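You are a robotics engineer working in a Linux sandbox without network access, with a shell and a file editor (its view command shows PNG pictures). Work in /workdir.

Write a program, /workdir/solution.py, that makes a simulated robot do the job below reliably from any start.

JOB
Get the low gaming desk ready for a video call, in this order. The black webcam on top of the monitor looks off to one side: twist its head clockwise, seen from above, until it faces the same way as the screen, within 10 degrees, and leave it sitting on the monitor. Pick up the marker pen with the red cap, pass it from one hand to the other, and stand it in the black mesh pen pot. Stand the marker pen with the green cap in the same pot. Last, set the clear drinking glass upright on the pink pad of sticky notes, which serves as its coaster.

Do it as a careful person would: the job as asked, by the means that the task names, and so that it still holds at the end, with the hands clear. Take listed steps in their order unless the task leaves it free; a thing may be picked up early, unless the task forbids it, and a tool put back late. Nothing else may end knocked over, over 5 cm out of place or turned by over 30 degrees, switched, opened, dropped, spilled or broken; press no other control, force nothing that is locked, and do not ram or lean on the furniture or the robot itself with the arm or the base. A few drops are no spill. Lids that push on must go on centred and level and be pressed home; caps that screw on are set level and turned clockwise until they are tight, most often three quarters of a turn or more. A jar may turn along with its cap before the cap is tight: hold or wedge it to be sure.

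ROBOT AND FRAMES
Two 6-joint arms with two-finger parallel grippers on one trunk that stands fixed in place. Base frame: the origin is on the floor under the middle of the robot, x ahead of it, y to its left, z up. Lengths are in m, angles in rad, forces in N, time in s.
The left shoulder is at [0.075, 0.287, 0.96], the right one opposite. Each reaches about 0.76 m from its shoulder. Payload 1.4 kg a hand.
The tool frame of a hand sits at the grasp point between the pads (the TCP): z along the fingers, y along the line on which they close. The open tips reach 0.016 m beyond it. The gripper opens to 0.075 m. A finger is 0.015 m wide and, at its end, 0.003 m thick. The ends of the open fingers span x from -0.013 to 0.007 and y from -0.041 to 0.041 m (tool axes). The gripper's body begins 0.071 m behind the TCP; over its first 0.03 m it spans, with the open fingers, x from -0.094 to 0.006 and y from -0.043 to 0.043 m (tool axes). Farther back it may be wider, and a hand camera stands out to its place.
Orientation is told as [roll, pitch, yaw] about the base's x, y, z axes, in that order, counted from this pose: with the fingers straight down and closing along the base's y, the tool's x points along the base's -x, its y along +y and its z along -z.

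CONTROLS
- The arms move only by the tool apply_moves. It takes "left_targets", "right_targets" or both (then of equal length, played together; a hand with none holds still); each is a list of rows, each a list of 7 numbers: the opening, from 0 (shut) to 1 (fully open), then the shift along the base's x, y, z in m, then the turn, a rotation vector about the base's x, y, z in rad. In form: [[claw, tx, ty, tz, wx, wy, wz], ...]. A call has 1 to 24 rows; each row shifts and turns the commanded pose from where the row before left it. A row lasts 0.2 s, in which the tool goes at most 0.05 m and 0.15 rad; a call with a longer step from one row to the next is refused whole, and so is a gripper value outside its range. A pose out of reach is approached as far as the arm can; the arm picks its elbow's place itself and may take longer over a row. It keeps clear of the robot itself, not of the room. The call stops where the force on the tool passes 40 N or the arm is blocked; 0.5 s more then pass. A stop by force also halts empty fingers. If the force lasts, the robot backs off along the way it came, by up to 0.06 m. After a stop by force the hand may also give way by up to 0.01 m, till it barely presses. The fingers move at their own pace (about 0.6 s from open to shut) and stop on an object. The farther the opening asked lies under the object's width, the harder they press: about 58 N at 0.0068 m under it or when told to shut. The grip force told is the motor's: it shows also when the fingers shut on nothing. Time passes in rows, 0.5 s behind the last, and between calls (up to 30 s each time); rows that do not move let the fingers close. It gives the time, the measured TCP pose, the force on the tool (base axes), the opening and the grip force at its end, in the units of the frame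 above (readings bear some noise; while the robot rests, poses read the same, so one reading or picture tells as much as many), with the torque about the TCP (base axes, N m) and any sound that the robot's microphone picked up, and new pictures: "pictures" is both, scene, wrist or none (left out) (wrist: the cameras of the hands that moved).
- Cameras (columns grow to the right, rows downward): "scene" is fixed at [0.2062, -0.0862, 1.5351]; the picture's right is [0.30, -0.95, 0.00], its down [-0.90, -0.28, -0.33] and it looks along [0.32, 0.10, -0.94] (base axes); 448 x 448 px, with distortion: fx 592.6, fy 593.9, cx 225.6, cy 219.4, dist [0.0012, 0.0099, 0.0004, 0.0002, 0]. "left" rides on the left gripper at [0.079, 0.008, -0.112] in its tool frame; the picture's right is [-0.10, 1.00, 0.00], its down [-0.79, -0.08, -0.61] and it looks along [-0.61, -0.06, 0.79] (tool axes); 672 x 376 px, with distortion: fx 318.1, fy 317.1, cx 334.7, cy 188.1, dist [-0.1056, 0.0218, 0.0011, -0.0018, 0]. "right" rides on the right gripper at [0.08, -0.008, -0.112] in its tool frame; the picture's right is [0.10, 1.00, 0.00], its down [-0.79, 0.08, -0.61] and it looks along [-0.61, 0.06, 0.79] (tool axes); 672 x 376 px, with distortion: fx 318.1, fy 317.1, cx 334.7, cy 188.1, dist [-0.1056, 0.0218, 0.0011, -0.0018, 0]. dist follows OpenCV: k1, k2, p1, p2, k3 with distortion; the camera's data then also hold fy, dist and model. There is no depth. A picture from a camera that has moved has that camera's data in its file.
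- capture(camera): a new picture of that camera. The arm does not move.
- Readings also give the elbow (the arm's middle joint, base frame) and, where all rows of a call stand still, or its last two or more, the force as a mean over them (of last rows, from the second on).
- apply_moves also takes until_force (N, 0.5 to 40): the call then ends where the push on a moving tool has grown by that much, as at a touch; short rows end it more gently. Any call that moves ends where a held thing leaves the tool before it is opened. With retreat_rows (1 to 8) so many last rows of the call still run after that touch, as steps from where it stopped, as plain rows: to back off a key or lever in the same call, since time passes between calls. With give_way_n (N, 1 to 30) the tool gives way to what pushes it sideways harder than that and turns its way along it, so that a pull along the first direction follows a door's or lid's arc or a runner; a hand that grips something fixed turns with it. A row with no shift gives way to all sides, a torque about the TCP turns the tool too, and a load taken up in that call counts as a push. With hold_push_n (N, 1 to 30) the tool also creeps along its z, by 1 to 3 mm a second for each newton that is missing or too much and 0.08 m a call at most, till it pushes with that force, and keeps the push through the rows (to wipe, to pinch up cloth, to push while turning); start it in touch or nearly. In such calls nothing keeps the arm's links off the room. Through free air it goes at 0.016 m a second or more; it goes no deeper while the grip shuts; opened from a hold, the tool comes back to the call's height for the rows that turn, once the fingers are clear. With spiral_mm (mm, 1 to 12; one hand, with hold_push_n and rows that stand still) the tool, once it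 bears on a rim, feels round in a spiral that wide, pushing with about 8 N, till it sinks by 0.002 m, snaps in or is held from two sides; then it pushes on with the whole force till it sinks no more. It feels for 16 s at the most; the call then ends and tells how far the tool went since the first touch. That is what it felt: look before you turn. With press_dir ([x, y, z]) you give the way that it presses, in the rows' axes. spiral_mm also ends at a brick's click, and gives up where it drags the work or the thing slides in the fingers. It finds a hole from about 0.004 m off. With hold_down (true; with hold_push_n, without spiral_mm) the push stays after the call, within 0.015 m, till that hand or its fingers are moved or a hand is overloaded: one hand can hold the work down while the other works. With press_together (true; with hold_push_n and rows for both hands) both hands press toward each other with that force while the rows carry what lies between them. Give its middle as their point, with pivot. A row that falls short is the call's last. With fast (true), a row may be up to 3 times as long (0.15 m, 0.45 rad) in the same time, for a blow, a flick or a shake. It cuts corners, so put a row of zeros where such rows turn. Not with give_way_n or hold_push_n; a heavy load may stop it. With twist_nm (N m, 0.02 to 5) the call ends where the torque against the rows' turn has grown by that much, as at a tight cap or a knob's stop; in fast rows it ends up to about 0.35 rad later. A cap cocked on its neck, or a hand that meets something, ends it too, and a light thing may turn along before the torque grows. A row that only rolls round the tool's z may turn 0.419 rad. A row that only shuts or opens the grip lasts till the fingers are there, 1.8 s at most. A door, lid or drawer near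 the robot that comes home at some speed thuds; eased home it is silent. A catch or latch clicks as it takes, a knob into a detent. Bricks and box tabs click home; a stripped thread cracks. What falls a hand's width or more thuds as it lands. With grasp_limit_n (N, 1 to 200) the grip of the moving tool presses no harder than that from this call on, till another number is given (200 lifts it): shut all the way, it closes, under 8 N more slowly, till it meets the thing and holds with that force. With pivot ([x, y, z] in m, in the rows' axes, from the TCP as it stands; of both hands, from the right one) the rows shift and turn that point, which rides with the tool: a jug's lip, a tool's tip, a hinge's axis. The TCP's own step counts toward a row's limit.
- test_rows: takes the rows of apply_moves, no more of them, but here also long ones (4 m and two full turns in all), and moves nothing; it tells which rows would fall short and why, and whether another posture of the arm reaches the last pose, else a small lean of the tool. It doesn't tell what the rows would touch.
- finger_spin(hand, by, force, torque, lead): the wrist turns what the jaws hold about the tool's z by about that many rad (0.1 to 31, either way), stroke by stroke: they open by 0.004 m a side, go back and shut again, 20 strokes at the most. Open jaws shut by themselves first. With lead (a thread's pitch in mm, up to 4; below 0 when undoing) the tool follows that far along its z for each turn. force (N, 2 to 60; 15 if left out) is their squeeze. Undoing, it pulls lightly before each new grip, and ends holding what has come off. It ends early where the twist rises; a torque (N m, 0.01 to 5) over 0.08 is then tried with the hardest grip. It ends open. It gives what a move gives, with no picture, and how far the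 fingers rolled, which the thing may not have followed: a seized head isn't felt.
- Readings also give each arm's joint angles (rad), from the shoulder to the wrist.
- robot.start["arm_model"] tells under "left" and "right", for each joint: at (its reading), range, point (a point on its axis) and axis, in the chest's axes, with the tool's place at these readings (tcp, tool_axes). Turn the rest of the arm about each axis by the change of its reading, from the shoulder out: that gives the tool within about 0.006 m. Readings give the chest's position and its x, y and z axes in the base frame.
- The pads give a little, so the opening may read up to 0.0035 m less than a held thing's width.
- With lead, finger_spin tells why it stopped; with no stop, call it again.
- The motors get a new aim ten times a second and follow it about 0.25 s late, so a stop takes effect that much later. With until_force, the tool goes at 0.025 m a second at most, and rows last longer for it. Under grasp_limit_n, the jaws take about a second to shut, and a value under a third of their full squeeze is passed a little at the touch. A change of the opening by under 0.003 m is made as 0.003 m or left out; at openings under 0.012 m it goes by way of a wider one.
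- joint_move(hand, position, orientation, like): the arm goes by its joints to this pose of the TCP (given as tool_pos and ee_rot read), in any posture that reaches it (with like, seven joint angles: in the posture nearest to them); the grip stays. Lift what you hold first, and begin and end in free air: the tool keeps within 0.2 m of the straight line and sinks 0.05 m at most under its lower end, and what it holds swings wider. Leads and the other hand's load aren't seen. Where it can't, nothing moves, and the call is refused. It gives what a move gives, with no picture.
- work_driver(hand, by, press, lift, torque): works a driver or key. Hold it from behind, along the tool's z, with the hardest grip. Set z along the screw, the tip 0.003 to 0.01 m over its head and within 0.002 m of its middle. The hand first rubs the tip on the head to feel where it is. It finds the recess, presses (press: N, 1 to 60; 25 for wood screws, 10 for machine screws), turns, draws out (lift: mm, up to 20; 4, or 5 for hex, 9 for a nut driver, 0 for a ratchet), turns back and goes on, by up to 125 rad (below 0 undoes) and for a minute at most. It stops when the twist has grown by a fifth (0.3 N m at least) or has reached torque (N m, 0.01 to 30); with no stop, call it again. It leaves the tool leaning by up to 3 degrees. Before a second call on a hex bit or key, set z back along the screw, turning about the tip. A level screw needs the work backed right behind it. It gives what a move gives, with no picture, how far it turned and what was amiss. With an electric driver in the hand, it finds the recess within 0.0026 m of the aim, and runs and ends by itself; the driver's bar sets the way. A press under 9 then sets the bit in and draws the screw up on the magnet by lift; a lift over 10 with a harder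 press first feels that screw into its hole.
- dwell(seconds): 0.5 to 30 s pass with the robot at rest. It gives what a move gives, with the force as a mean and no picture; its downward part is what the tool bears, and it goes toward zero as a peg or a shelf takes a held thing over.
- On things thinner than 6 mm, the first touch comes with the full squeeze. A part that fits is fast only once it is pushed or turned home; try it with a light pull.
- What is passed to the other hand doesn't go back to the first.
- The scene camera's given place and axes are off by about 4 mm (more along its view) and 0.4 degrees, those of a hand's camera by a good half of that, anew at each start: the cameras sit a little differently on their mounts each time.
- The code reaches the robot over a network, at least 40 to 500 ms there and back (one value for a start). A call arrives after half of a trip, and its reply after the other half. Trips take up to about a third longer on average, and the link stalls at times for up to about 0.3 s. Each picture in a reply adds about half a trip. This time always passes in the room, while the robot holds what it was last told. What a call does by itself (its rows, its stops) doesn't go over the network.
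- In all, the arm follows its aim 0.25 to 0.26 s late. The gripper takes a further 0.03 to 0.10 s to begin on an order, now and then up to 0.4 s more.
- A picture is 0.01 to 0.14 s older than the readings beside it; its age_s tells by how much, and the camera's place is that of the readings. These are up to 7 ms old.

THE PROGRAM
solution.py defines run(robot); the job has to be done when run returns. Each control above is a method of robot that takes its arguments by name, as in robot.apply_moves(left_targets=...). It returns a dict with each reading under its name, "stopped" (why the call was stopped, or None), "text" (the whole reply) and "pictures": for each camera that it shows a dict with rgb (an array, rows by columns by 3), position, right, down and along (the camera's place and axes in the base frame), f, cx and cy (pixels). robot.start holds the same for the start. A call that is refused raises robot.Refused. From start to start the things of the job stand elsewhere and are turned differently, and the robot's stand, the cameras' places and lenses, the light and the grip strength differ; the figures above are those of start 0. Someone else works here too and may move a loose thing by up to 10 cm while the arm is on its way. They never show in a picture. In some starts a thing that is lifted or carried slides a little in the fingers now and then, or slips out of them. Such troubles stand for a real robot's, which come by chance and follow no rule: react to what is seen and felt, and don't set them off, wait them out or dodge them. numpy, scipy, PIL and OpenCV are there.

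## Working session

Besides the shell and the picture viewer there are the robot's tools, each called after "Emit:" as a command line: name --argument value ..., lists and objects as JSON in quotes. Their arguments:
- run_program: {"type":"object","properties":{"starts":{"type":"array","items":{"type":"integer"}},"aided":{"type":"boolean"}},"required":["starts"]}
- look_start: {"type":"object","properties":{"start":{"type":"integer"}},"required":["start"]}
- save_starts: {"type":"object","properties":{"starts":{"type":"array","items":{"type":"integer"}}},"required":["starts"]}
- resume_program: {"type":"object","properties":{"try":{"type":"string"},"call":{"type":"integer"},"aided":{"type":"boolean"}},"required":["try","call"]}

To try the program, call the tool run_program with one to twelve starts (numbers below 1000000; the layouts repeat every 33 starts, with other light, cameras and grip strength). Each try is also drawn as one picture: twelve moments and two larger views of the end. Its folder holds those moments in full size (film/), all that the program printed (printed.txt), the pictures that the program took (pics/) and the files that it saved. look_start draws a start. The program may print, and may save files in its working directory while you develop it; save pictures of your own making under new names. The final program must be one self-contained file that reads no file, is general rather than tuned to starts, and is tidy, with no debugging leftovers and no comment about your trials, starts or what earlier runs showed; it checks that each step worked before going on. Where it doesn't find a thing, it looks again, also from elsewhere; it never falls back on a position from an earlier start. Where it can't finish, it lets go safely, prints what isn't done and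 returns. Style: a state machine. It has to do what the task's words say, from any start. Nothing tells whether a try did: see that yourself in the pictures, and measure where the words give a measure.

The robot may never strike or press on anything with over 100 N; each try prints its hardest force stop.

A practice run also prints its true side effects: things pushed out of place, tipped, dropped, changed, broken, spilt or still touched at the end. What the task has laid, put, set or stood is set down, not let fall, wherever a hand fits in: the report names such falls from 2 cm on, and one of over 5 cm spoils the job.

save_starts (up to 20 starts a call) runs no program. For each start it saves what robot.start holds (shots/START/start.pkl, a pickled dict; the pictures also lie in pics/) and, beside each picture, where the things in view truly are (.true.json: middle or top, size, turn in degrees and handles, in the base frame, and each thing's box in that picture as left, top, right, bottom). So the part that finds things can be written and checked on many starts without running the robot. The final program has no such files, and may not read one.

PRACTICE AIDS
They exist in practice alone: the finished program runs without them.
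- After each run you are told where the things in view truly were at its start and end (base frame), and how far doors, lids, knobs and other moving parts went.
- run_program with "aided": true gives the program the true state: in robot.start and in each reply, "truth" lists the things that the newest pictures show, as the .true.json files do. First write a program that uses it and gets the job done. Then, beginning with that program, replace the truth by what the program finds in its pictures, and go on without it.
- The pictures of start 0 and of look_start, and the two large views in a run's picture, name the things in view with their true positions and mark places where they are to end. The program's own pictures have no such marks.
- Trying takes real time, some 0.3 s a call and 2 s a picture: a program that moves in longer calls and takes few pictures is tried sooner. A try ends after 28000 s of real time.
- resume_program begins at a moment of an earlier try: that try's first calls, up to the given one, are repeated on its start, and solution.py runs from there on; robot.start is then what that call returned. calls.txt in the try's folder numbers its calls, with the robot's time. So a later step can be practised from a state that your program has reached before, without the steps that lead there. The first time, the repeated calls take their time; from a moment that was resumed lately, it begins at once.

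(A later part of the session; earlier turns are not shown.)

```bash
cd /workdir; mkdir -p dev; cat > dev/summ.py <<'E'
import json,pickle,glob
import numpy as np
for s in range(33):
    th={}
    for c in ['scene','left','right']:
        t=json.load(open(f'shots/{s}/pics/000_{c}.true.json'))['things']
        for x in t:
            th[(x['name'],tuple(x['centre']))]=x
    st=pickle.load(open(f'shots/{s}/start.pkl','rb'))
    print('---',s, st['pictures']['scene']['position'], st['pictures']['scene']['along'], st['chest position'], st['left_tool_pos'], st['right_tool_pos'])
    for k in sorted(th):
        x=th[k]
        print('   ',x['name'],x['centre'],x.get('size',''),x.get('yaw',''),x.get('tilt',''),x.get('foot_top_z',''),x.get('now',''),x.get('axis',''),x.get('pivot',''))
E
python3 dev/summ.py
```

```text
--- 0 [ 0.2062 -0.0862  1.5351] [ 0.3162  0.0991 -0.9435] [0.0, -0.0, 0.96] [0.2597, 0.0812, 1.0009] [0.336, -0.2084, 0.955]
    marker pen [0.343, 0.04, 0.409] [0.135, 0.02, 0.018] -90.0 0 [0.4, 0.418]   
    marker pen [0.367, 0.04, 0.409] [0.135, 0.02, 0.018] -90.0 0 [0.4, 0.418]   
    pen pot [0.348, -0.088, 0.357] [0.08, 0.08, 0.098] -175.0 0 [0.308, 0.406]   
    sticky notes [0.349, -0.195, 0.313] [0.076, 0.076, 0.01] 93.0 0 [0.308, 0.318]   
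    tumbler [0.355, 0.04, 0.354] [0.08, 0.078, 0.092] -90.0 0 [0.308, 0.4]   
    webcam [0.569, 0.046, 0.695] [0.04, 0.044, 0.05] -90.0 3 [0.668, 0.721]   
    webcam head [0.563, 0.046, 0.739]     40.0 [0.05, -0.01, 1.0] [0.561, 0.045, 0.72]
--- 1 [ 0.2124 -0.0121  1.5417] [ 0.2647 -0.0045 -0.9643] [-0.0002, 0.0002, 0.9599] [0.3145, 0.1073, 0.9424] [0.2869, -0.1683, 0.993]
    marker pen [0.293, 0.04, 0.409] [0.135, 0.02, 0.018] -90.0 0 [0.4, 0.418]   
    marker pen [0.317, 0.04, 0.409] [0.135, 0.02, 0.018] -90.0 0 [0.4, 0.418]   
    pen pot [0.288, -0.085, 0.357] [0.08, 0.08, 0.098] -94.0 0 [0.308, 0.406]   
    sticky notes [0.305, -0.195, 0.313] [0.076, 0.076, 0.01] -90.0 0 [0.308, 0.318]   
    tumbler [0.305, 0.04, 0.354] [0.08, 0.078, 0.092] -90.0 0 [0.308, 0.4]   
    webcam [0.519, 0.046, 0.695] [0.04, 0.044, 0.05] -90.0 3 [0.668, 0.721]   
    webcam head [0.513, 0.046, 0.739]     40.0 [0.05, -0.01, 1.0] [0.511, 0.045, 0.72]
--- 2 [0.4639 0.0856 1.534 ] [-0.046  -0.0534 -0.9975] [-0.0, -0.0001, 0.9598] [0.3, 0.1483, 0.9956] [0.3022, -0.1409, 0.9772]
    marker pen [0.393, 0.09, 0.409] [0.135, 0.02, 0.018] -90.0 0 [0.4, 0.418]   
    marker pen [0.417, 0.09, 0.409] [0.135, 0.02, 0.018] -90.0 0 [0.4, 0.418]   
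    pen pot [0.395, -0.037, 0.357] [0.08, 0.08, 0.098] 178.0 0 [0.308, 0.406]   
    sticky notes [0.405, -0.145, 0.313] [0.076, 0.076, 0.01] -90.0 0 [0.308, 0.318]   
    tumbler [0.405, 0.09, 0.354] [0.08, 0.078, 0.092] -90.0 0 [0.308, 0.4]   
    webcam [0.619, 0.096, 0.695] [0.04, 0.044, 0.05] -90.0 3 [0.668, 0.721]   
    webcam head [0.613, 0.096, 0.739]     40.0 [0.05, -0.01, 1.0] [0.611, 0.095, 0.72]
--- 3 [0.5484 0.0146 1.5123] [-0.2177 -0.0608 -0.9741] [-0.0001, -0.0001, 0.96] [0.3206, 0.0952, 0.9419] [0.3386, -0.2033, 0.9792]
    marker pen [0.343, 0.04, 0.409] [0.135, 0.02, 0.018] -90.0 0 [0.4, 0.418]   
    marker pen [0.367, 0.04, 0.409] [0.135, 0.02, 0.018] -90.0 0 [0.4, 0.418]   
    pen pot [0.355, -0.088, 0.357] [0.08, 0.08, 0.098] 0.0 0 [0.308, 0.406]   
    sticky notes [0.349, -0.187, 0.313] [0.076, 0.076, 0.01] 102.0 0 [0.308, 0.318]   
    tumbler [0.355, 0.04, 0.354] [0.08, 0.078, 0.092] -90.0 0 [0.308, 0.4]   
    webcam [0.569, 0.046, 0.695] [0.04, 0.044, 0.05] -90.0 3 [0.668, 0.721]   
    webcam head [0.563, 0.046, 0.739]     40.0 [0.05, -0.01, 1.0] [0.561, 0.045, 0.72]
--- 4 [ 0.2093 -0.1131  1.5382] [ 0.2753  0.0343 -0.9607] [-0.0001, 0.0, 0.96] [0.3258, 0.0748, 0.9516] [0.4084, -0.2706, 0.9022]
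    marker pen [0.293, -0.01, 0.409] [0.135, 0.02, 0.018] -90.0 0 [0.4, 0.418]   
    marker pen [0.317, -0.01, 0.409] [0.135, 0.02, 0.018] -90.0 0 [0.4, 0.418]   
    monitor screen [0.511, -0.061, 0.524]     -0.0 [0.0, 1.0, 0.0] [0.546, -0.051, 0.513]
    pen pot [0.295, -0.14, 0.357] [0.08, 0.08, 0.098] -88.0 0 [0.308, 0.406]   
    sticky notes [0.305, -0.245, 0.313] [0.076, 0.076, 0.01] -90.0 0 [0.308, 0.318]   
    tumbler [0.305, -0.01, 0.354] [0.08, 0.078, 0.092] -90.0 0 [0.308, 0.4]   
    webcam [0.519, -0.004, 0.695] [0.04, 0.044, 0.05] -90.0 3 [0.668, 0.721]   
    webcam head [0.513, -0.004, 0.739]     40.0 [0.05, -0.01, 1.0] [0.511, -0.005, 0.72]
--- 5 [0.2252 0.1045 1.5278] [ 0.2951 -0.0956 -0.9507] [0.0, -0.0, 0.96] [0.3354, 0.21, 0.9654] [0.319, -0.0913, 0.9357]
    extension lead plug [0.309, 0.536, 0.76] [0.034, 0.034, 0.055] -6.0 90 [0.743, 0.777]   
    marker pen [0.343, 0.09, 0.409] [0.135, 0.02, 0.018] -90.0 0 [0.4, 0.418]   
    marker pen [0.367, 0.09, 0.409] [0.135, 0.02, 0.018] -90.0 0 [0.4, 0.418]   
    pen pot [0.341, -0.035, 0.357] [0.08, 0.08, 0.098] 95.0 0 [0.308, 0.406]   
    sticky notes [0.355, -0.145, 0.313] [0.076, 0.076, 0.01] -90.0 0 [0.308, 0.318]   
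    tumbler [0.355, 0.09, 0.354] [0.08, 0.078, 0.092] -90.0 0 [0.308, 0.4]   
    webcam [0.569, 0.096, 0.695] [0.04, 0.044, 0.05] -90.0 3 [0.668, 0.721]   
    webcam head [0.563, 0.096, 0.739]     40.0 [0.05, -0.01, 1.0] [0.561, 0.095, 0.72]
--- 6 [0.3084 0.1566 1.5248] [ 0.1407 -0.1516 -0.9784] [-0.0002, 0.0002, 0.9598] [0.4088, 0.263, 0.9203] [0.3858, -0.1658, 0.8948]
    extension lead plug [0.359, 0.536, 0.76] [0.034, 0.034, 0.055] -6.0 90 [0.743, 0.777]   
    marker pen [0.393, 0.09, 0.409] [0.135, 0.02, 0.018] -90.0 0 [0.4, 0.418]   
    marker pen [0.417, 0.09, 0.409] [0.135, 0.02, 0.018] -90.0 0 [0.4, 0.418]   
    pen pot [0.388, -0.033, 0.357] [0.08, 0.08, 0.098] 3.0 0 [0.308, 0.406]   
    sticky notes [0.405, -0.145, 0.313] [0.076, 0.076, 0.01] -90.0 0 [0.308, 0.318]   
    tumbler [0.405, 0.09, 0.354] [0.08, 0.078, 0.092] -90.0 0 [0.308, 0.4]   
    webcam [0.619, 0.096, 0.695] [0.04, 0.044, 0.05] -90.0 3 [0.668, 0.721]   
    webcam head [0.613, 0.096, 0.739]     40.0 [0.05, -0.01, 1.0] [0.611, 0.096, 0.72]
--- 7 [0.4607 0.1797 1.5032] [-0.1219 -0.1832 -0.9755] [-0.0001, 0.0001, 0.9602] [0.3311, 0.2177, 0.97] [0.3218, -0.085, 0.9423]
    marker pen [0.293, 0.09, 0.409] [0.135, 0.02, 0.018] -90.0 0 [0.4, 0.418]   
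    marker pen [0.317, 0.09, 0.409] [0.135, 0.02, 0.018] -90.0 0 [0.4, 0.418]   
    pen pot [0.29, -0.043, 0.357] [0.08, 0.08, 0.098] -99.0 0 [0.308, 0.406]   
    sticky notes [0.305, -0.145, 0.313] [0.076, 0.076, 0.01] -90.0 0 [0.308, 0.318]   
    tumbler [0.305, 0.09, 0.354] [0.08, 0.078, 0.092] -90.0 0 [0.308, 0.4]   
    webcam [0.519, 0.096, 0.695] [0.04, 0.044, 0.05] -90.0 3 [0.668, 0.721]   
    webcam head [0.513, 0.096, 0.739]     40.0 [0.05, -0.01, 1.0] [0.511, 0.095, 0.72]
--- 8 [0.1442 0.0779 1.5101] [ 0.3051 -0.1815 -0.9349] [0.0002, 0.0001, 0.9599] [0.3246, 0.081, 0.9213] [0.3881, -0.2204, 0.9422]
    marker pen [0.293, -0.01, 0.409] [0.135, 0.02, 0.018] -90.0 0 [0.4, 0.418]   
    marker pen [0.317, -0.01, 0.409] [0.135, 0.02, 0.018] -90.0 0 [0.4, 0.418]   
    pen pot [0.302, -0.15, 0.357] [0.08, 0.08, 0.098] -90.0 0 [0.308, 0.406]   
    sticky notes [0.305, -0.245, 0.313] [0.076, 0.076, 0.01] -90.0 0 [0.308, 0.318]   
    tumbler [0.305, -0.01, 0.354] [0.08, 0.078, 0.092] -90.0 0 [0.308, 0.4]   
    webcam [0.519, -0.004, 0.695] [0.04, 0.044, 0.05] -90.0 3 [0.668, 0.721]   
    webcam head [0.513, -0.004, 0.739]     40.0 [0.05, -0.01, 1.0] [0.511, -0.004, 0.72]
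--- 9 [0.4797 0.0571 1.5175] [-0.0683 -0.0584 -0.996 ] [-0.0002, -0.0, 0.96] [0.3063, 0.1343, 0.9992] [0.318, -0.1016, 0.9314]
    marker pen [0.293, 0.09, 0.409] [0.135, 0.02, 0.018] -90.0 0 [0.4, 0.418]   
    marker pen [0.317, 0.09, 0.409] [0.135, 0.02, 0.018] -90.0 0 [0.4, 0.418]   
    pen pot [0.302, -0.05, 0.357] [0.08, 0.08, 0.098] -90.0 0 [0.308, 0.406]   
    sticky notes [0.305, -0.145, 0.313] [0.076, 0.076, 0.01] -90.0 0 [0.308, 0.318]   
    tumbler [0.305, 0.09, 0.354] [0.08, 0.078, 0.092] -90.0 0 [0.308, 0.4]   
    webcam [0.519, 0.096, 0.695] [0.04, 0.044, 0.05] -90.0 3 [0.668, 0.721]   
    webcam head [0.513, 0.096, 0.739]     40.0 [0.05, -0.01, 1.0] [0.511, 0.095, 0.72]
--- 10 [0.2054 0.0301 1.5338] [ 0.3345  0.0039 -0.9424] [0.0001, 0.0001, 0.9601] [0.3035, 0.1407, 0.9788] [0.3237, -0.0801, 0.8926]
    extension lead plug [0.309, 0.536, 0.76] [0.034, 0.034, 0.055] -6.0 90 [0.743, 0.777]   
    marker pen [0.343, 0.09, 0.409] [0.135, 0.02, 0.018] -90.0 0 [0.4, 0.418]   
    marker pen [0.367, 0.09, 0.409] [0.135, 0.02, 0.018] -90.0 0 [0.4, 0.418]   
    pen pot [0.352, -0.05, 0.357] [0.08, 0.08, 0.098] -90.0 0 [0.308, 0.406]   
    sticky notes [0.355, -0.145, 0.313] [0.076, 0.076, 0.01] -90.0 0 [0.308, 0.318]   
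    tumbler [0.355, 0.09, 0.354] [0.08, 0.078, 0.092] -90.0 0 [0.308, 0.4]   
    webcam [0.569, 0.096, 0.695] [0.04, 0.044, 0.05] -90.0 3 [0.668, 0.721]   
    webcam head [0.563, 0.096, 0.739]     40.0 [0.05, -0.01, 1.0] [0.561, 0.095, 0.72]
--- 11 [ 0.4973 -0.2743  1.5012] [-0.1028  0.2526 -0.9621] [0.0, -0.0, 0.9601] [0.3217, 0.0855, 0.924] [0.3126, -0.1197, 0.9759]
    marker pen [0.343, 0.04, 0.409] [0.135, 0.02, 0.018] -90.0 0 [0.4, 0.418]   
    marker pen [0.367, 0.04, 0.409] [0.135, 0.02, 0.018] -90.0 0 [0.4, 0.418]   
    pen pot [0.352, -0.1, 0.357] [0.08, 0.08, 0.098] -90.0 0 [0.308, 0.406]   
    sticky notes [0.355, -0.195, 0.313] [0.076, 0.076, 0.01] -90.0 0 [0.308, 0.318]   
    tumbler [0.355, 0.04, 0.354] [0.08, 0.078, 0.092] -90.0 0 [0.308, 0.4]   
    webcam [0.569, 0.046, 0.695] [0.04, 0.044, 0.05] -90.0 3 [0.668, 0.721]   
    webcam head [0.563, 0.046, 0.739]     40.0 [0.05, -0.01, 1.0] [0.561, 0.046, 0.72]
--- 12 [ 0.3839 -0.0768  1.5307] [-0.0502  0.1124 -0.9924] [-0.0001, 0.0001, 0.9599] [0.3629, 0.1575, 0.9155] [0.3927, -0.1862, 0.8982]
    marker pen [0.293, 0.04, 0.409] [0.135, 0.02, 0.018] -90.0 0 [0.4, 0.418]   
    marker pen [0.317, 0.04, 0.409] [0.135, 0.02, 0.018] -90.0 0 [0.4, 0.418]   
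    monitor screen [0.511, -0.011, 0.524]     -0.0 [0.0, 1.0, 0.0] [0.546, -0.001, 0.513]
    pen pot [0.302, -0.1, 0.357] [0.08, 0.08, 0.098] -90.0 0 [0.308, 0.406]   
    sticky notes [0.305, -0.195, 0.313] [0.076, 0.076, 0.01] -90.0 0 [0.308, 0.318]   
    tumbler [0.305, 0.04, 0.354] [0.08, 0.078, 0.092] -90.0 0 [0.308, 0.4]   
    webcam [0.519, 0.046, 0.695] [0.04, 0.044, 0.05] -90.0 3 [0.668, 0.721]   
    webcam head [0.513, 0.046, 0.739]     40.0 [0.05, -0.01, 1.0] [0.511, 0.045, 0.72]
--- 13 [ 0.2065 -0.6961  2.182 ] [ 0.0997  0.3736 -0.9222] [0.0001, 0.0, 0.9599] [0.3281, 0.0571, 0.9321] [0.3263, -0.2226, 0.922]
    extension lead plug [0.259, 0.436, 0.76] [0.034, 0.034, 0.055] -6.0 90 [0.743, 0.777]   
    marker pen [0.293, -0.01, 0.409] [0.135, 0.02, 0.018] -90.0 0 [0.4, 0.418]   
    marker pen [0.317, -0.01, 0.409] [0.135, 0.02, 0.018] -90.0 0 [0.4, 0.418]   
    pen pot [0.302, -0.15, 0.357] [0.08, 0.08, 0.098] -90.0 0 [0.308, 0.406]   
    sticky notes [0.305, -0.245, 0.313] [0.076, 0.076, 0.01] -90.0 0 [0.308, 0.318]   
    tumbler [0.305, -0.01, 0.354] [0.08, 0.078, 0.092] -90.0 0 [0.308, 0.4]   
    webcam [0.519, -0.004, 0.695] [0.04, 0.044, 0.05] -90.0 3 [0.668, 0.721]   
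    webcam head [0.513, -0.004, 0.739]     40.0 [0.05, -0.01, 1.0] [0.511, -0.005, 0.72]
--- 14 [0.1255 0.1171 1.5177] [ 0.3602 -0.0886 -0.9287] [0.0, -0.0001, 0.96] [0.3305, 0.2171, 0.9461] [0.3221, -0.0848, 0.9126]
    marker pen [0.293, 0.09, 0.409] [0.135, 0.02, 0.018] -90.0 0 [0.4, 0.418]   
    marker pen [0.317, 0.09, 0.409] [0.135, 0.02, 0.018] -90.0 0 [0.4, 0.418]   
    pen pot [0.302, -0.05, 0.357] [0.08, 0.08, 0.098] -90.0 0 [0.308, 0.406]   
    sticky notes [0.305, -0.145, 0.313] [0.076, 0.076, 0.01] -90.0 0 [0.308, 0.318]   
    tumbler [0.305, 0.09, 0.354] [0.08, 0.078, 0.092] -90.0 0 [0.308, 0.4]   
    webcam [0.519, 0.096, 0.695] [0.04, 0.044, 0.05] -90.0 3 [0.668, 0.721]   
    webcam head [0.513, 0.096, 0.739]     40.0 [0.05, -0.01, 1.0] [0.511, 0.095, 0.72]
--- 15 [0.3573 0.1249 1.5314] [ 0.0247 -0.093  -0.9954] [-0.0, 0.0, 0.9601] [0.356, 0.1741, 0.9137] [0.3215, -0.0914, 0.9105]
    marker pen [0.343, 0.09, 0.409] [0.135, 0.02, 0.018] -90.0 0 [0.4, 0.418]   
    marker pen [0.367, 0.09, 0.409] [0.135, 0.02, 0.018] -90.0 0 [0.4, 0.418]   
    pen pot [0.352, -0.05, 0.357] [0.08, 0.08, 0.098] -90.0 0 [0.308, 0.406]   
    sticky notes [0.355, -0.145, 0.313] [0.076, 0.076, 0.01] -90.0 0 [0.308, 0.318]   
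    tumbler [0.355, 0.09, 0.354] [0.08, 0.078, 0.092] -90.0 0 [0.308, 0.4]   
    webcam [0.569, 0.096, 0.695] [0.04, 0.044, 0.05] -90.0 3 [0.668, 0.721]   
    webcam head [0.563, 0.096, 0.739]     40.0 [0.05, -0.01, 1.0] [0.561, 0.095, 0.72]
--- 16 [0.1661 0.022  1.5244] [ 0.3569 -0.0872 -0.9301] [-0.0001, 0.0, 0.96] [0.322, 0.0914, 0.9417] [0.3077, -0.1302, 0.9558]
    marker pen [0.343, 0.04, 0.409] [0.135, 0.02, 0.018] -90.0 0 [0.4, 0.418]   
    marker pen [0.367, 0.04, 0.409] [0.135, 0.02, 0.018] -90.0 0 [0.4, 0.418]   
    pen pot [0.352, -0.1, 0.357] [0.08, 0.08, 0.098] -90.0 0 [0.308, 0.406]   
    sticky notes [0.355, -0.195, 0.313] [0.076, 0.076, 0.01] -90.0 0 [0.308, 0.318]   
    tumbler [0.355, 0.04, 0.354] [0.08, 0.078, 0.092] -90.0 0 [0.308, 0.4]   
    webcam [0.569, 0.046, 0.695] [0.04, 0.044, 0.05] -90.0 3 [0.668, 0.721]   
    webcam head [0.563, 0.046, 0.739]     40.0 [0.05, -0.01, 1.0] [0.561, 0.046, 0.72]
--- 17 [ 0.1049 -0.1805  1.5183] [ 0.3646  0.1933 -0.9109] [0.0, 0.0001, 0.96] [0.3226, 0.0805, 0.9296] [0.3392, -0.2033, 0.9799]
    marker pen [0.293, 0.04, 0.409] [0.135, 0.02, 0.018] -90.0 0 [0.4, 0.418]   
    marker pen [0.317, 0.04, 0.409] [0.135, 0.02, 0.018] -90.0 0 [0.4, 0.418]   
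    pen pot [0.302, -0.1, 0.357] [0.08, 0.08, 0.098] -90.0 0 [0.308, 0.406]   
    sticky notes [0.305, -0.195, 0.313] [0.076, 0.076, 0.01] -90.0 0 [0.308, 0.318]   
    tumbler [0.305, 0.04, 0.354] [0.08, 0.078, 0.092] -90.0 0 [0.308, 0.4]   
    webcam [0.519, 0.046, 0.695] [0.04, 0.044, 0.05] -90.0 3 [0.668, 0.721]   
    webcam head [0.513, 0.046, 0.739]     40.0 [0.05, -0.01, 1.0] [0.511, 0.045, 0.72]
--- 18 [ 0.5594 -0.2586  1.4766] [-0.1762  0.2895 -0.9408] [-0.0001, 0.0001, 0.96] [0.3056, 0.1359, 0.9574] [0.2637, -0.0696, 0.9768]
    marker pen [0.343, 0.09, 0.409] [0.135, 0.02, 0.018] -90.0 0 [0.4, 0.418]   
    marker pen [0.367, 0.09, 0.409] [0.135, 0.02, 0.018] -90.0 0 [0.4, 0.418]   
    pen pot [0.352, -0.05, 0.357] [0.08, 0.08, 0.098] -90.0 0 [0.308, 0.406]   
    sticky notes [0.355, -0.145, 0.313] [0.076, 0.076, 0.01] -90.0 0 [0.308, 0.318]   
    tumbler [0.355, 0.09, 0.354] [0.08, 0.078, 0.092] -90.0 0 [0.308, 0.4]   
    webcam [0.569, 0.096, 0.695] [0.04, 0.044, 0.05] -90.0 3 [0.668, 0.721]   
    webcam head [0.563, 0.096, 0.739]     40.0 [0.05, -0.01, 1.0] [0.561, 0.096, 0.72]
--- 19 [0.5517 0.2    1.4736] [-0.2427 -0.2576 -0.9353] [0.0, 0.0001, 0.9601] [0.2601, 0.0801, 0.9995] [0.3522, -0.1784, 0.9627]
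    marker pen [0.343, 0.04, 0.409] [0.135, 0.02, 0.018] -90.0 0 [0.4, 0.418]   
    marker pen [0.367, 0.04, 0.409] [0.135, 0.02, 0.018] -90.0 0 [0.4, 0.418]   
    pen pot [0.352, -0.1, 0.357] [0.08, 0.08, 0.098] -90.0 0 [0.308, 0.406]   
    sticky notes [0.355, -0.195, 0.313] [0.076, 0.076, 0.01] -90.0 0 [0.308, 0.318]   
    tumbler [0.355, 0.04, 0.354] [0.08, 0.078, 0.092] -90.0 0 [0.308, 0.4]   
    webcam [0.569, 0.046, 0.695] [0.04, 0.044, 0.05] -90.0 3 [0.668, 0.721]   
    webcam head [0.563, 0.046, 0.739]     40.0 [0.05, -0.01, 1.0] [0.561, 0.045, 0.72]
--- 20 [0.4705 0.004  1.52  ] [-0.0659 -0.0261 -0.9975] [-0.0002, -0.0, 0.9599] [0.2634, 0.0662, 0.9882] [0.3396, -0.2034, 0.9783]
    marker pen [0.293, 0.04, 0.409] [0.135, 0.02, 0.018] -90.0 0 [0.4, 0.418]   
    marker pen [0.317, 0.04, 0.409] [0.135, 0.02, 0.018] -90.0 0 [0.4, 0.418]   
    pen pot [0.302, -0.1, 0.357] [0.08, 0.08, 0.098] -90.0 0 [0.308, 0.406]   
    sticky notes [0.305, -0.195, 0.313] [0.076, 0.076, 0.01] -90.0 0 [0.308, 0.318]   
    tumbler [0.305, 0.04, 0.354] [0.08, 0.078, 0.092] -90.0 0 [0.308, 0.4]   
    webcam [0.519, 0.046, 0.695] [0.04, 0.044, 0.05] -90.0 3 [0.668, 0.721]   
    webcam head [0.513, 0.046, 0.739]     40.0 [0.05, -0.01, 1.0] [0.511, 0.045, 0.72]
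--- 21 [0.4524 0.271  1.4875] [-0.0681 -0.2377 -0.969 ] [0.0001, 0.0, 0.96] [0.3005, 0.1444, 0.9816] [0.363, -0.1528, 0.9469]
    marker pen [0.343, 0.09, 0.409] [0.135, 0.02, 0.018] -90.0 0 [0.4, 0.418]   
    marker pen [0.367, 0.09, 0.409] [0.135, 0.02, 0.018] -90.0 0 [0.4, 0.418]   
    pen pot [0.352, -0.05, 0.357] [0.08, 0.08, 0.098] -90.0 0 [0.308, 0.406]   
    sticky notes [0.355, -0.145, 0.313] [0.076, 0.076, 0.01] -90.0 0 [0.308, 0.318]   
    tumbler [0.355, 0.09, 0.354] [0.08, 0.078, 0.092] -90.0 0 [0.308, 0.4]   
    webcam [0.569, 0.096, 0.695] [0.04, 0.044, 0.05] -90.0 3 [0.668, 0.721]   
    webcam head [0.563, 0.096, 0.739]     40.0 [0.05, -0.01, 1.0] [0.561, 0.095, 0.72]
--- 22 [0.5704 0.0637 1.4991] [-0.2566 -0.1041 -0.9609] [0.0, 0.0, 0.9601] [0.306, 0.1319, 0.999] [0.3591, -0.1663, 0.8993]
    extension lead plug [0.309, 0.486, 0.76] [0.034, 0.034, 0.055] -6.0 90 [0.743, 0.777]   
    marker pen [0.343, 0.04, 0.409] [0.135, 0.02, 0.018] -90.0 0 [0.4, 0.418]   
    marker pen [0.367, 0.04, 0.409] [0.135, 0.02, 0.018] -90.0 0 [0.4, 0.418]   
    pen pot [0.352, -0.1, 0.357] [0.08, 0.08, 0.098] -90.0 0 [0.308, 0.406]   
    sticky notes [0.355, -0.195, 0.313] [0.076, 0.076, 0.01] -90.0 0 [0.308, 0.318]   
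    tumbler [0.355, 0.04, 0.354] [0.08, 0.078, 0.092] -90.0 0 [0.308, 0.4]   
    webcam [0.569, 0.046, 0.695] [0.04, 0.044, 0.05] -90.0 3 [0.668, 0.721]   
    webcam head [0.563, 0.046, 0.739]     40.0 [0.05, -0.01, 1.0] [0.561, 0.045, 0.72]
--- 23 [ 0.1937 -0.098   1.5389] [ 0.2899  0.0786 -0.9538] [-0.0, 0.0001, 0.96] [0.3187, 0.0936, 0.9688] [0.3993, -0.2121, 0.8959]
    marker pen [0.293, 0.04, 0.409] [0.135, 0.02, 0.018] -90.0 0 [0.4, 0.418]   
    marker pen [0.317, 0.04, 0.409] [0.135, 0.02, 0.018] -90.0 0 [0.4, 0.418]   
    monitor screen [0.511, -0.011, 0.524]     -0.0 [0.0, 1.0, 0.0] [0.546, -0.001, 0.513]
    pen pot [0.302, -0.1, 0.357] [0.08, 0.08, 0.098] -90.0 0 [0.308, 0.406]   
    sticky notes [0.305, -0.195, 0.313] [0.076, 0.076, 0.01] -90.0 0 [0.308, 0.318]   
    tumbler [0.305, 0.04, 0.354] [0.08, 0.078, 0.092] -90.0 0 [0.308, 0.4]   
    webcam [0.519, 0.046, 0.695] [0.04, 0.044, 0.05] -90.0 3 [0.668, 0.721]   
    webcam head [0.513, 0.046, 0.739]     40.0 [0.05, -0.01, 1.0] [0.511, 0.045, 0.72]
--- 24 [0.4807 0.0491 1.5221] [-0.1103 -0.0536 -0.9925] [-0.0001, 0.0001, 0.9599] [0.3915, 0.2348, 0.9298] [0.3076, -0.1285, 0.9635]
    marker pen [0.343, 0.09, 0.409] [0.135, 0.02, 0.018] -90.0 0 [0.4, 0.418]   
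    marker pen [0.367, 0.09, 0.409] [0.135, 0.02, 0.018] -90.0 0 [0.4, 0.418]   
    pen pot [0.352, -0.05, 0.357] [0.08, 0.08, 0.098] -90.0 0 [0.308, 0.406]   
    sticky notes [0.355, -0.145, 0.313] [0.076, 0.076, 0.01] -90.0 0 [0.308, 0.318]   
    tumbler [0.355, 0.09, 0.354] [0.08, 0.078, 0.092] -90.0 0 [0.308, 0.4]   
    webcam [0.569, 0.096, 0.695] [0.04, 0.044, 0.05] -90.0 3 [0.668, 0.721]   
    webcam head [0.563, 0.096, 0.739]     40.0 [0.05, -0.01, 1.0] [0.561, 0.095, 0.72]
--- 25 [ 0.4364 -0.1392  1.5337] [-0.0639  0.1648 -0.9842] [0.0002, -0.0001, 0.9601] [0.3178, 0.1003, 0.9811] [0.4083, -0.2129, 0.8913]
    extension lead plug [0.309, 0.486, 0.76] [0.034, 0.034, 0.055] -6.0 90 [0.743, 0.777]   
    marker pen [0.343, 0.04, 0.409] [0.135, 0.02, 0.018] -90.0 0 [0.4, 0.418]   
    marker pen [0.367, 0.04, 0.409] [0.135, 0.02, 0.018] -90.0 0 [0.4, 0.418]   
    monitor screen [0.561, -0.011, 0.524]     -0.0 [0.0, 1.0, 0.0] [0.596, -0.001, 0.513]
    pen pot [0.352, -0.1, 0.357] [0.08, 0.08, 0.098] -90.0 0 [0.308, 0.406]   
    sticky notes [0.355, -0.195, 0.313] [0.076, 0.076, 0.01] -90.0 0 [0.308, 0.318]   
    tumbler [0.355, 0.04, 0.354] [0.08, 0.078, 0.092] -90.0 0 [0.308, 0.4]   
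    webcam [0.569, 0.046, 0.695] [0.04, 0.044, 0.05] -90.0 3 [0.668, 0.721]   
    webcam head [0.563, 0.046, 0.739]     40.0 [0.05, -0.01, 1.0] [0.561, 0.045, 0.72]
--- 26 [ 0.0122 -0.2404  1.4827] [ 0.4281  0.3048 -0.8508] [0.0, -0.0, 0.9599] [0.3145, 0.109, 0.9662] [0.346, -0.1905, 0.9474]
    marker pen [0.293, 0.04, 0.409] [0.135, 0.02, 0.018] -90.0 0 [0.4, 0.418]   
    marker pen [0.317, 0.04, 0.409] [0.135, 0.02, 0.018] -90.0 0 [0.4, 0.418]   
    pen pot [0.302, -0.1, 0.357] [0.08, 0.08, 0.098] -90.0 0 [0.308, 0.406]   
    sticky notes [0.305, -0.195, 0.313] [0.076, 0.076, 0.01] -90.0 0 [0.308, 0.318]   
    tumbler [0.305, 0.04, 0.354] [0.08, 0.078, 0.092] -90.0 0 [0.308, 0.4]   
    webcam [0.519, 0.046, 0.695] [0.04, 0.044, 0.05] -90.0 3 [0.668, 0.721]   
    webcam head [0.513, 0.046, 0.739]     40.0 [0.05, -0.01, 1.0] [0.511, 0.045, 0.72]
--- 27 [ 0.5162 -0.3259  1.4701] [-0.1352  0.3256 -0.9358] [-0.0002, -0.0, 0.96] [0.3678, 0.1452, 0.9118] [0.2879, -0.1669, 0.9957]
    marker pen [0.343, 0.04, 0.409] [0.135, 0.02, 0.018] -90.0 0 [0.4, 0.418]   
    marker pen [0.367, 0.04, 0.409] [0.135, 0.02, 0.018] -90.0 0 [0.4, 0.418]   
    pen pot [0.352, -0.1, 0.357] [0.08, 0.08, 0.098] -90.0 0 [0.308, 0.406]   
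    sticky notes [0.355, -0.195, 0.313] [0.076, 0.076, 0.01] -90.0 0 [0.308, 0.318]   
    tumbler [0.355, 0.04, 0.354] [0.08, 0.078, 0.092] -90.0 0 [0.308, 0.4]   
    webcam [0.569, 0.046, 0.695] [0.04, 0.044, 0.05] -90.0 3 [0.668, 0.721]   
    webcam head [0.563, 0.046, 0.739]     40.0 [0.05, -0.01, 1.0] [0.561, 0.045, 0.72]
--- 28 [0.1573 0.1314 1.5131] [ 0.2835 -0.1889 -0.9402] [-0.0001, 0.0001, 0.96] [0.3695, 0.1364, 0.9364] [0.3088, -0.1283, 0.9908]
    marker pen [0.293, 0.04, 0.409] [0.135, 0.02, 0.018] -90.0 0 [0.4, 0.418]   
    marker pen [0.317, 0.04, 0.409] [0.135, 0.02, 0.018] -90.0 0 [0.4, 0.418]   
    pen pot [0.302, -0.1, 0.357] [0.08, 0.08, 0.098] -90.0 0 [0.308, 0.406]   
    sticky notes [0.305, -0.195, 0.313] [0.076, 0.076, 0.01] -90.0 0 [0.308, 0.318]   
    tumbler [0.305, 0.04, 0.354] [0.08, 0.078, 0.092] -90.0 0 [0.308, 0.4]   
    webcam [0.519, 0.046, 0.695] [0.04, 0.044, 0.05] -90.0 3 [0.668, 0.721]   
    webcam head [0.513, 0.046, 0.739]     40.0 [0.05, -0.01, 1.0] [0.511, 0.046, 0.72]
--- 29 [0.5425 0.0145 1.5094] [-0.2151 -0.0562 -0.975 ] [-0.0001, 0.0001, 0.9601] [0.3599, 0.1641, 0.9162] [0.3518, -0.1798, 0.9225]
    extension lead plug [0.309, 0.486, 0.76] [0.034, 0.034, 0.055] -6.0 90 [0.743, 0.777]   
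    marker pen [0.343, 0.04, 0.409] [0.135, 0.02, 0.018] -90.0 0 [0.4, 0.418]   
    marker pen [0.367, 0.04, 0.409] [0.135, 0.02, 0.018] -90.0 0 [0.4, 0.418]   
    pen pot [0.352, -0.1, 0.357] [0.08, 0.08, 0.098] -90.0 0 [0.308, 0.406]   
    sticky notes [0.355, -0.195, 0.313] [0.076, 0.076, 0.01] -90.0 0 [0.308, 0.318]   
    tumbler [0.355, 0.04, 0.354] [0.08, 0.078, 0.092] -90.0 0 [0.308, 0.4]   
    webcam [0.569, 0.046, 0.695] [0.04, 0.044, 0.05] -90.0 3 [0.668, 0.721]   
    webcam head [0.563, 0.046, 0.739]     40.0 [0.05, -0.01, 1.0] [0.561, 0.045, 0.72]
--- 30 [0.2644 0.0856 1.5297] [ 0.1638 -0.1545 -0.9743] [0.0001, -0.0001, 0.9601] [0.3625, 0.1467, 0.9054] [0.3369, -0.2077, 0.9829]
    marker pen [0.293, 0.04, 0.409] [0.135, 0.02, 0.018] -90.0 0 [0.4, 0.418]   
    marker pen [0.317, 0.04, 0.409] [0.135, 0.02, 0.018] -90.0 0 [0.4, 0.418]   
    monitor screen [0.511, -0.011, 0.524]     -0.0 [0.0, 1.0, 0.0] [0.546, -0.001, 0.513]
    pen pot [0.302, -0.1, 0.357] [0.08, 0.08, 0.098] -90.0 0 [0.308, 0.406]   
    sticky notes [0.305, -0.195, 0.313] [0.076, 0.076, 0.01] -90.0 0 [0.308, 0.318]   
    tumbler [0.305, 0.04, 0.354] [0.08, 0.078, 0.092] -90.0 0 [0.308, 0.4]   
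    webcam [0.519, 0.046, 0.695] [0.04, 0.044, 0.05] -90.0 3 [0.668, 0.721]   
    webcam head [0.513, 0.046, 0.739]     40.0 [0.05, -0.01, 1.0] [0.511, 0.045, 0.72]
--- 31 [ 0.4644 -0.2919  1.5025] [-0.092   0.3192 -0.9432] [-0.0001, -0.0001, 0.96] [0.3166, 0.1025, 0.9625] [0.2939, -0.1601, 0.9937]
    extension lead plug [0.309, 0.486, 0.76] [0.034, 0.034, 0.055] -6.0 90 [0.743, 0.777]   
    marker pen [0.343, 0.04, 0.409] [0.135, 0.02, 0.018] -90.0 0 [0.4, 0.418]   
    marker pen [0.367, 0.04, 0.409] [0.135, 0.02, 0.018] -90.0 0 [0.4, 0.418]   
    pen pot [0.352, -0.1, 0.357] [0.08, 0.08, 0.098] -90.0 0 [0.308, 0.406]   
    sticky notes [0.355, -0.195, 0.313] [0.076, 0.076, 0.01] -90.0 0 [0.308, 0.318]   
    tumbler [0.355, 0.04, 0.354] [0.08, 0.078, 0.092] -90.0 0 [0.308, 0.4]   
    webcam [0.569, 0.046, 0.695] [0.04, 0.044, 0.05] -90.0 3 [0.668, 0.721]   
    webcam head [0.563, 0.046, 0.739]     40.0 [0.05, -0.01, 1.0] [0.561, 0.045, 0.72]
--- 32 [ 0.1954 -0.0271  1.538 ] [ 0.2838 -0.0238 -0.9586] [-0.0, 0.0001, 0.9601] [0.3722, 0.1226, 0.9063] [0.3962, -0.206, 0.9035]
    marker pen [0.293, 0.04, 0.409] [0.135, 0.02, 0.018] -90.0 0 [0.4, 0.418]   
    marker pen [0.317, 0.04, 0.409] [0.135, 0.02, 0.018] -90.0 0 [0.4, 0.418]   
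    monitor screen [0.511, -0.011, 0.524]     -0.0 [0.0, 1.0, 0.0] [0.546, -0.001, 0.513]
    pen pot [0.302, -0.1, 0.357] [0.08, 0.08, 0.098] -90.0 0 [0.308, 0.406]   
    sticky notes [0.305, -0.195, 0.313] [0.076, 0.076, 0.01] -90.0 0 [0.308, 0.318]   
    tumbler [0.305, 0.04, 0.354] [0.08, 0.078, 0.092] -90.0 0 [0.308, 0.4]   
    webcam [0.519, 0.046, 0.695] [0.04, 0.044, 0.05] -90.0 3 [0.668, 0.721]   
    webcam head [0.513, 0.046, 0.739]     40.0 [0.05, -0.01, 1.0] [0.511, 0.045, 0.72]
```

```bash
cd /workdir; cat > dev/mont.py <<'E'
import pickle,sys
import numpy as np, cv2
def mont(ims,cols):
    h=max(i.shape[0] for i in ims); w=max(i.shape[1] for i in ims)
    rows=(len(ims)+cols-1)//cols
    M=np.zeros((rows*h,cols*w,3),np.uint8)
    for k,i in enumerate(ims):
        M[(k//cols)*h:(k//cols)*h+i.shape[0],(k%cols)*w:(k%cols)*w+i.shape[1]]=i
    return M
if __name__=='__main__':
  for part in range(3):
    ims=[]
    for s in range(part*12,min(33,part*12+12)):
        st=pickle.load(open(f'shots/{s}/start.pkl','rb'))
        im=st['pictures']['scene']['rgb'][:,:,::-1].copy()
        cv2.putText(im,str(s),(5,20),0,0.7,(0,255,255),2)
        ims.append(im)
    cv2.imwrite(f'dev/scene{part}.png',mont(ims,4))
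E
python3 dev/mont.py
```

```text
(no output)
```

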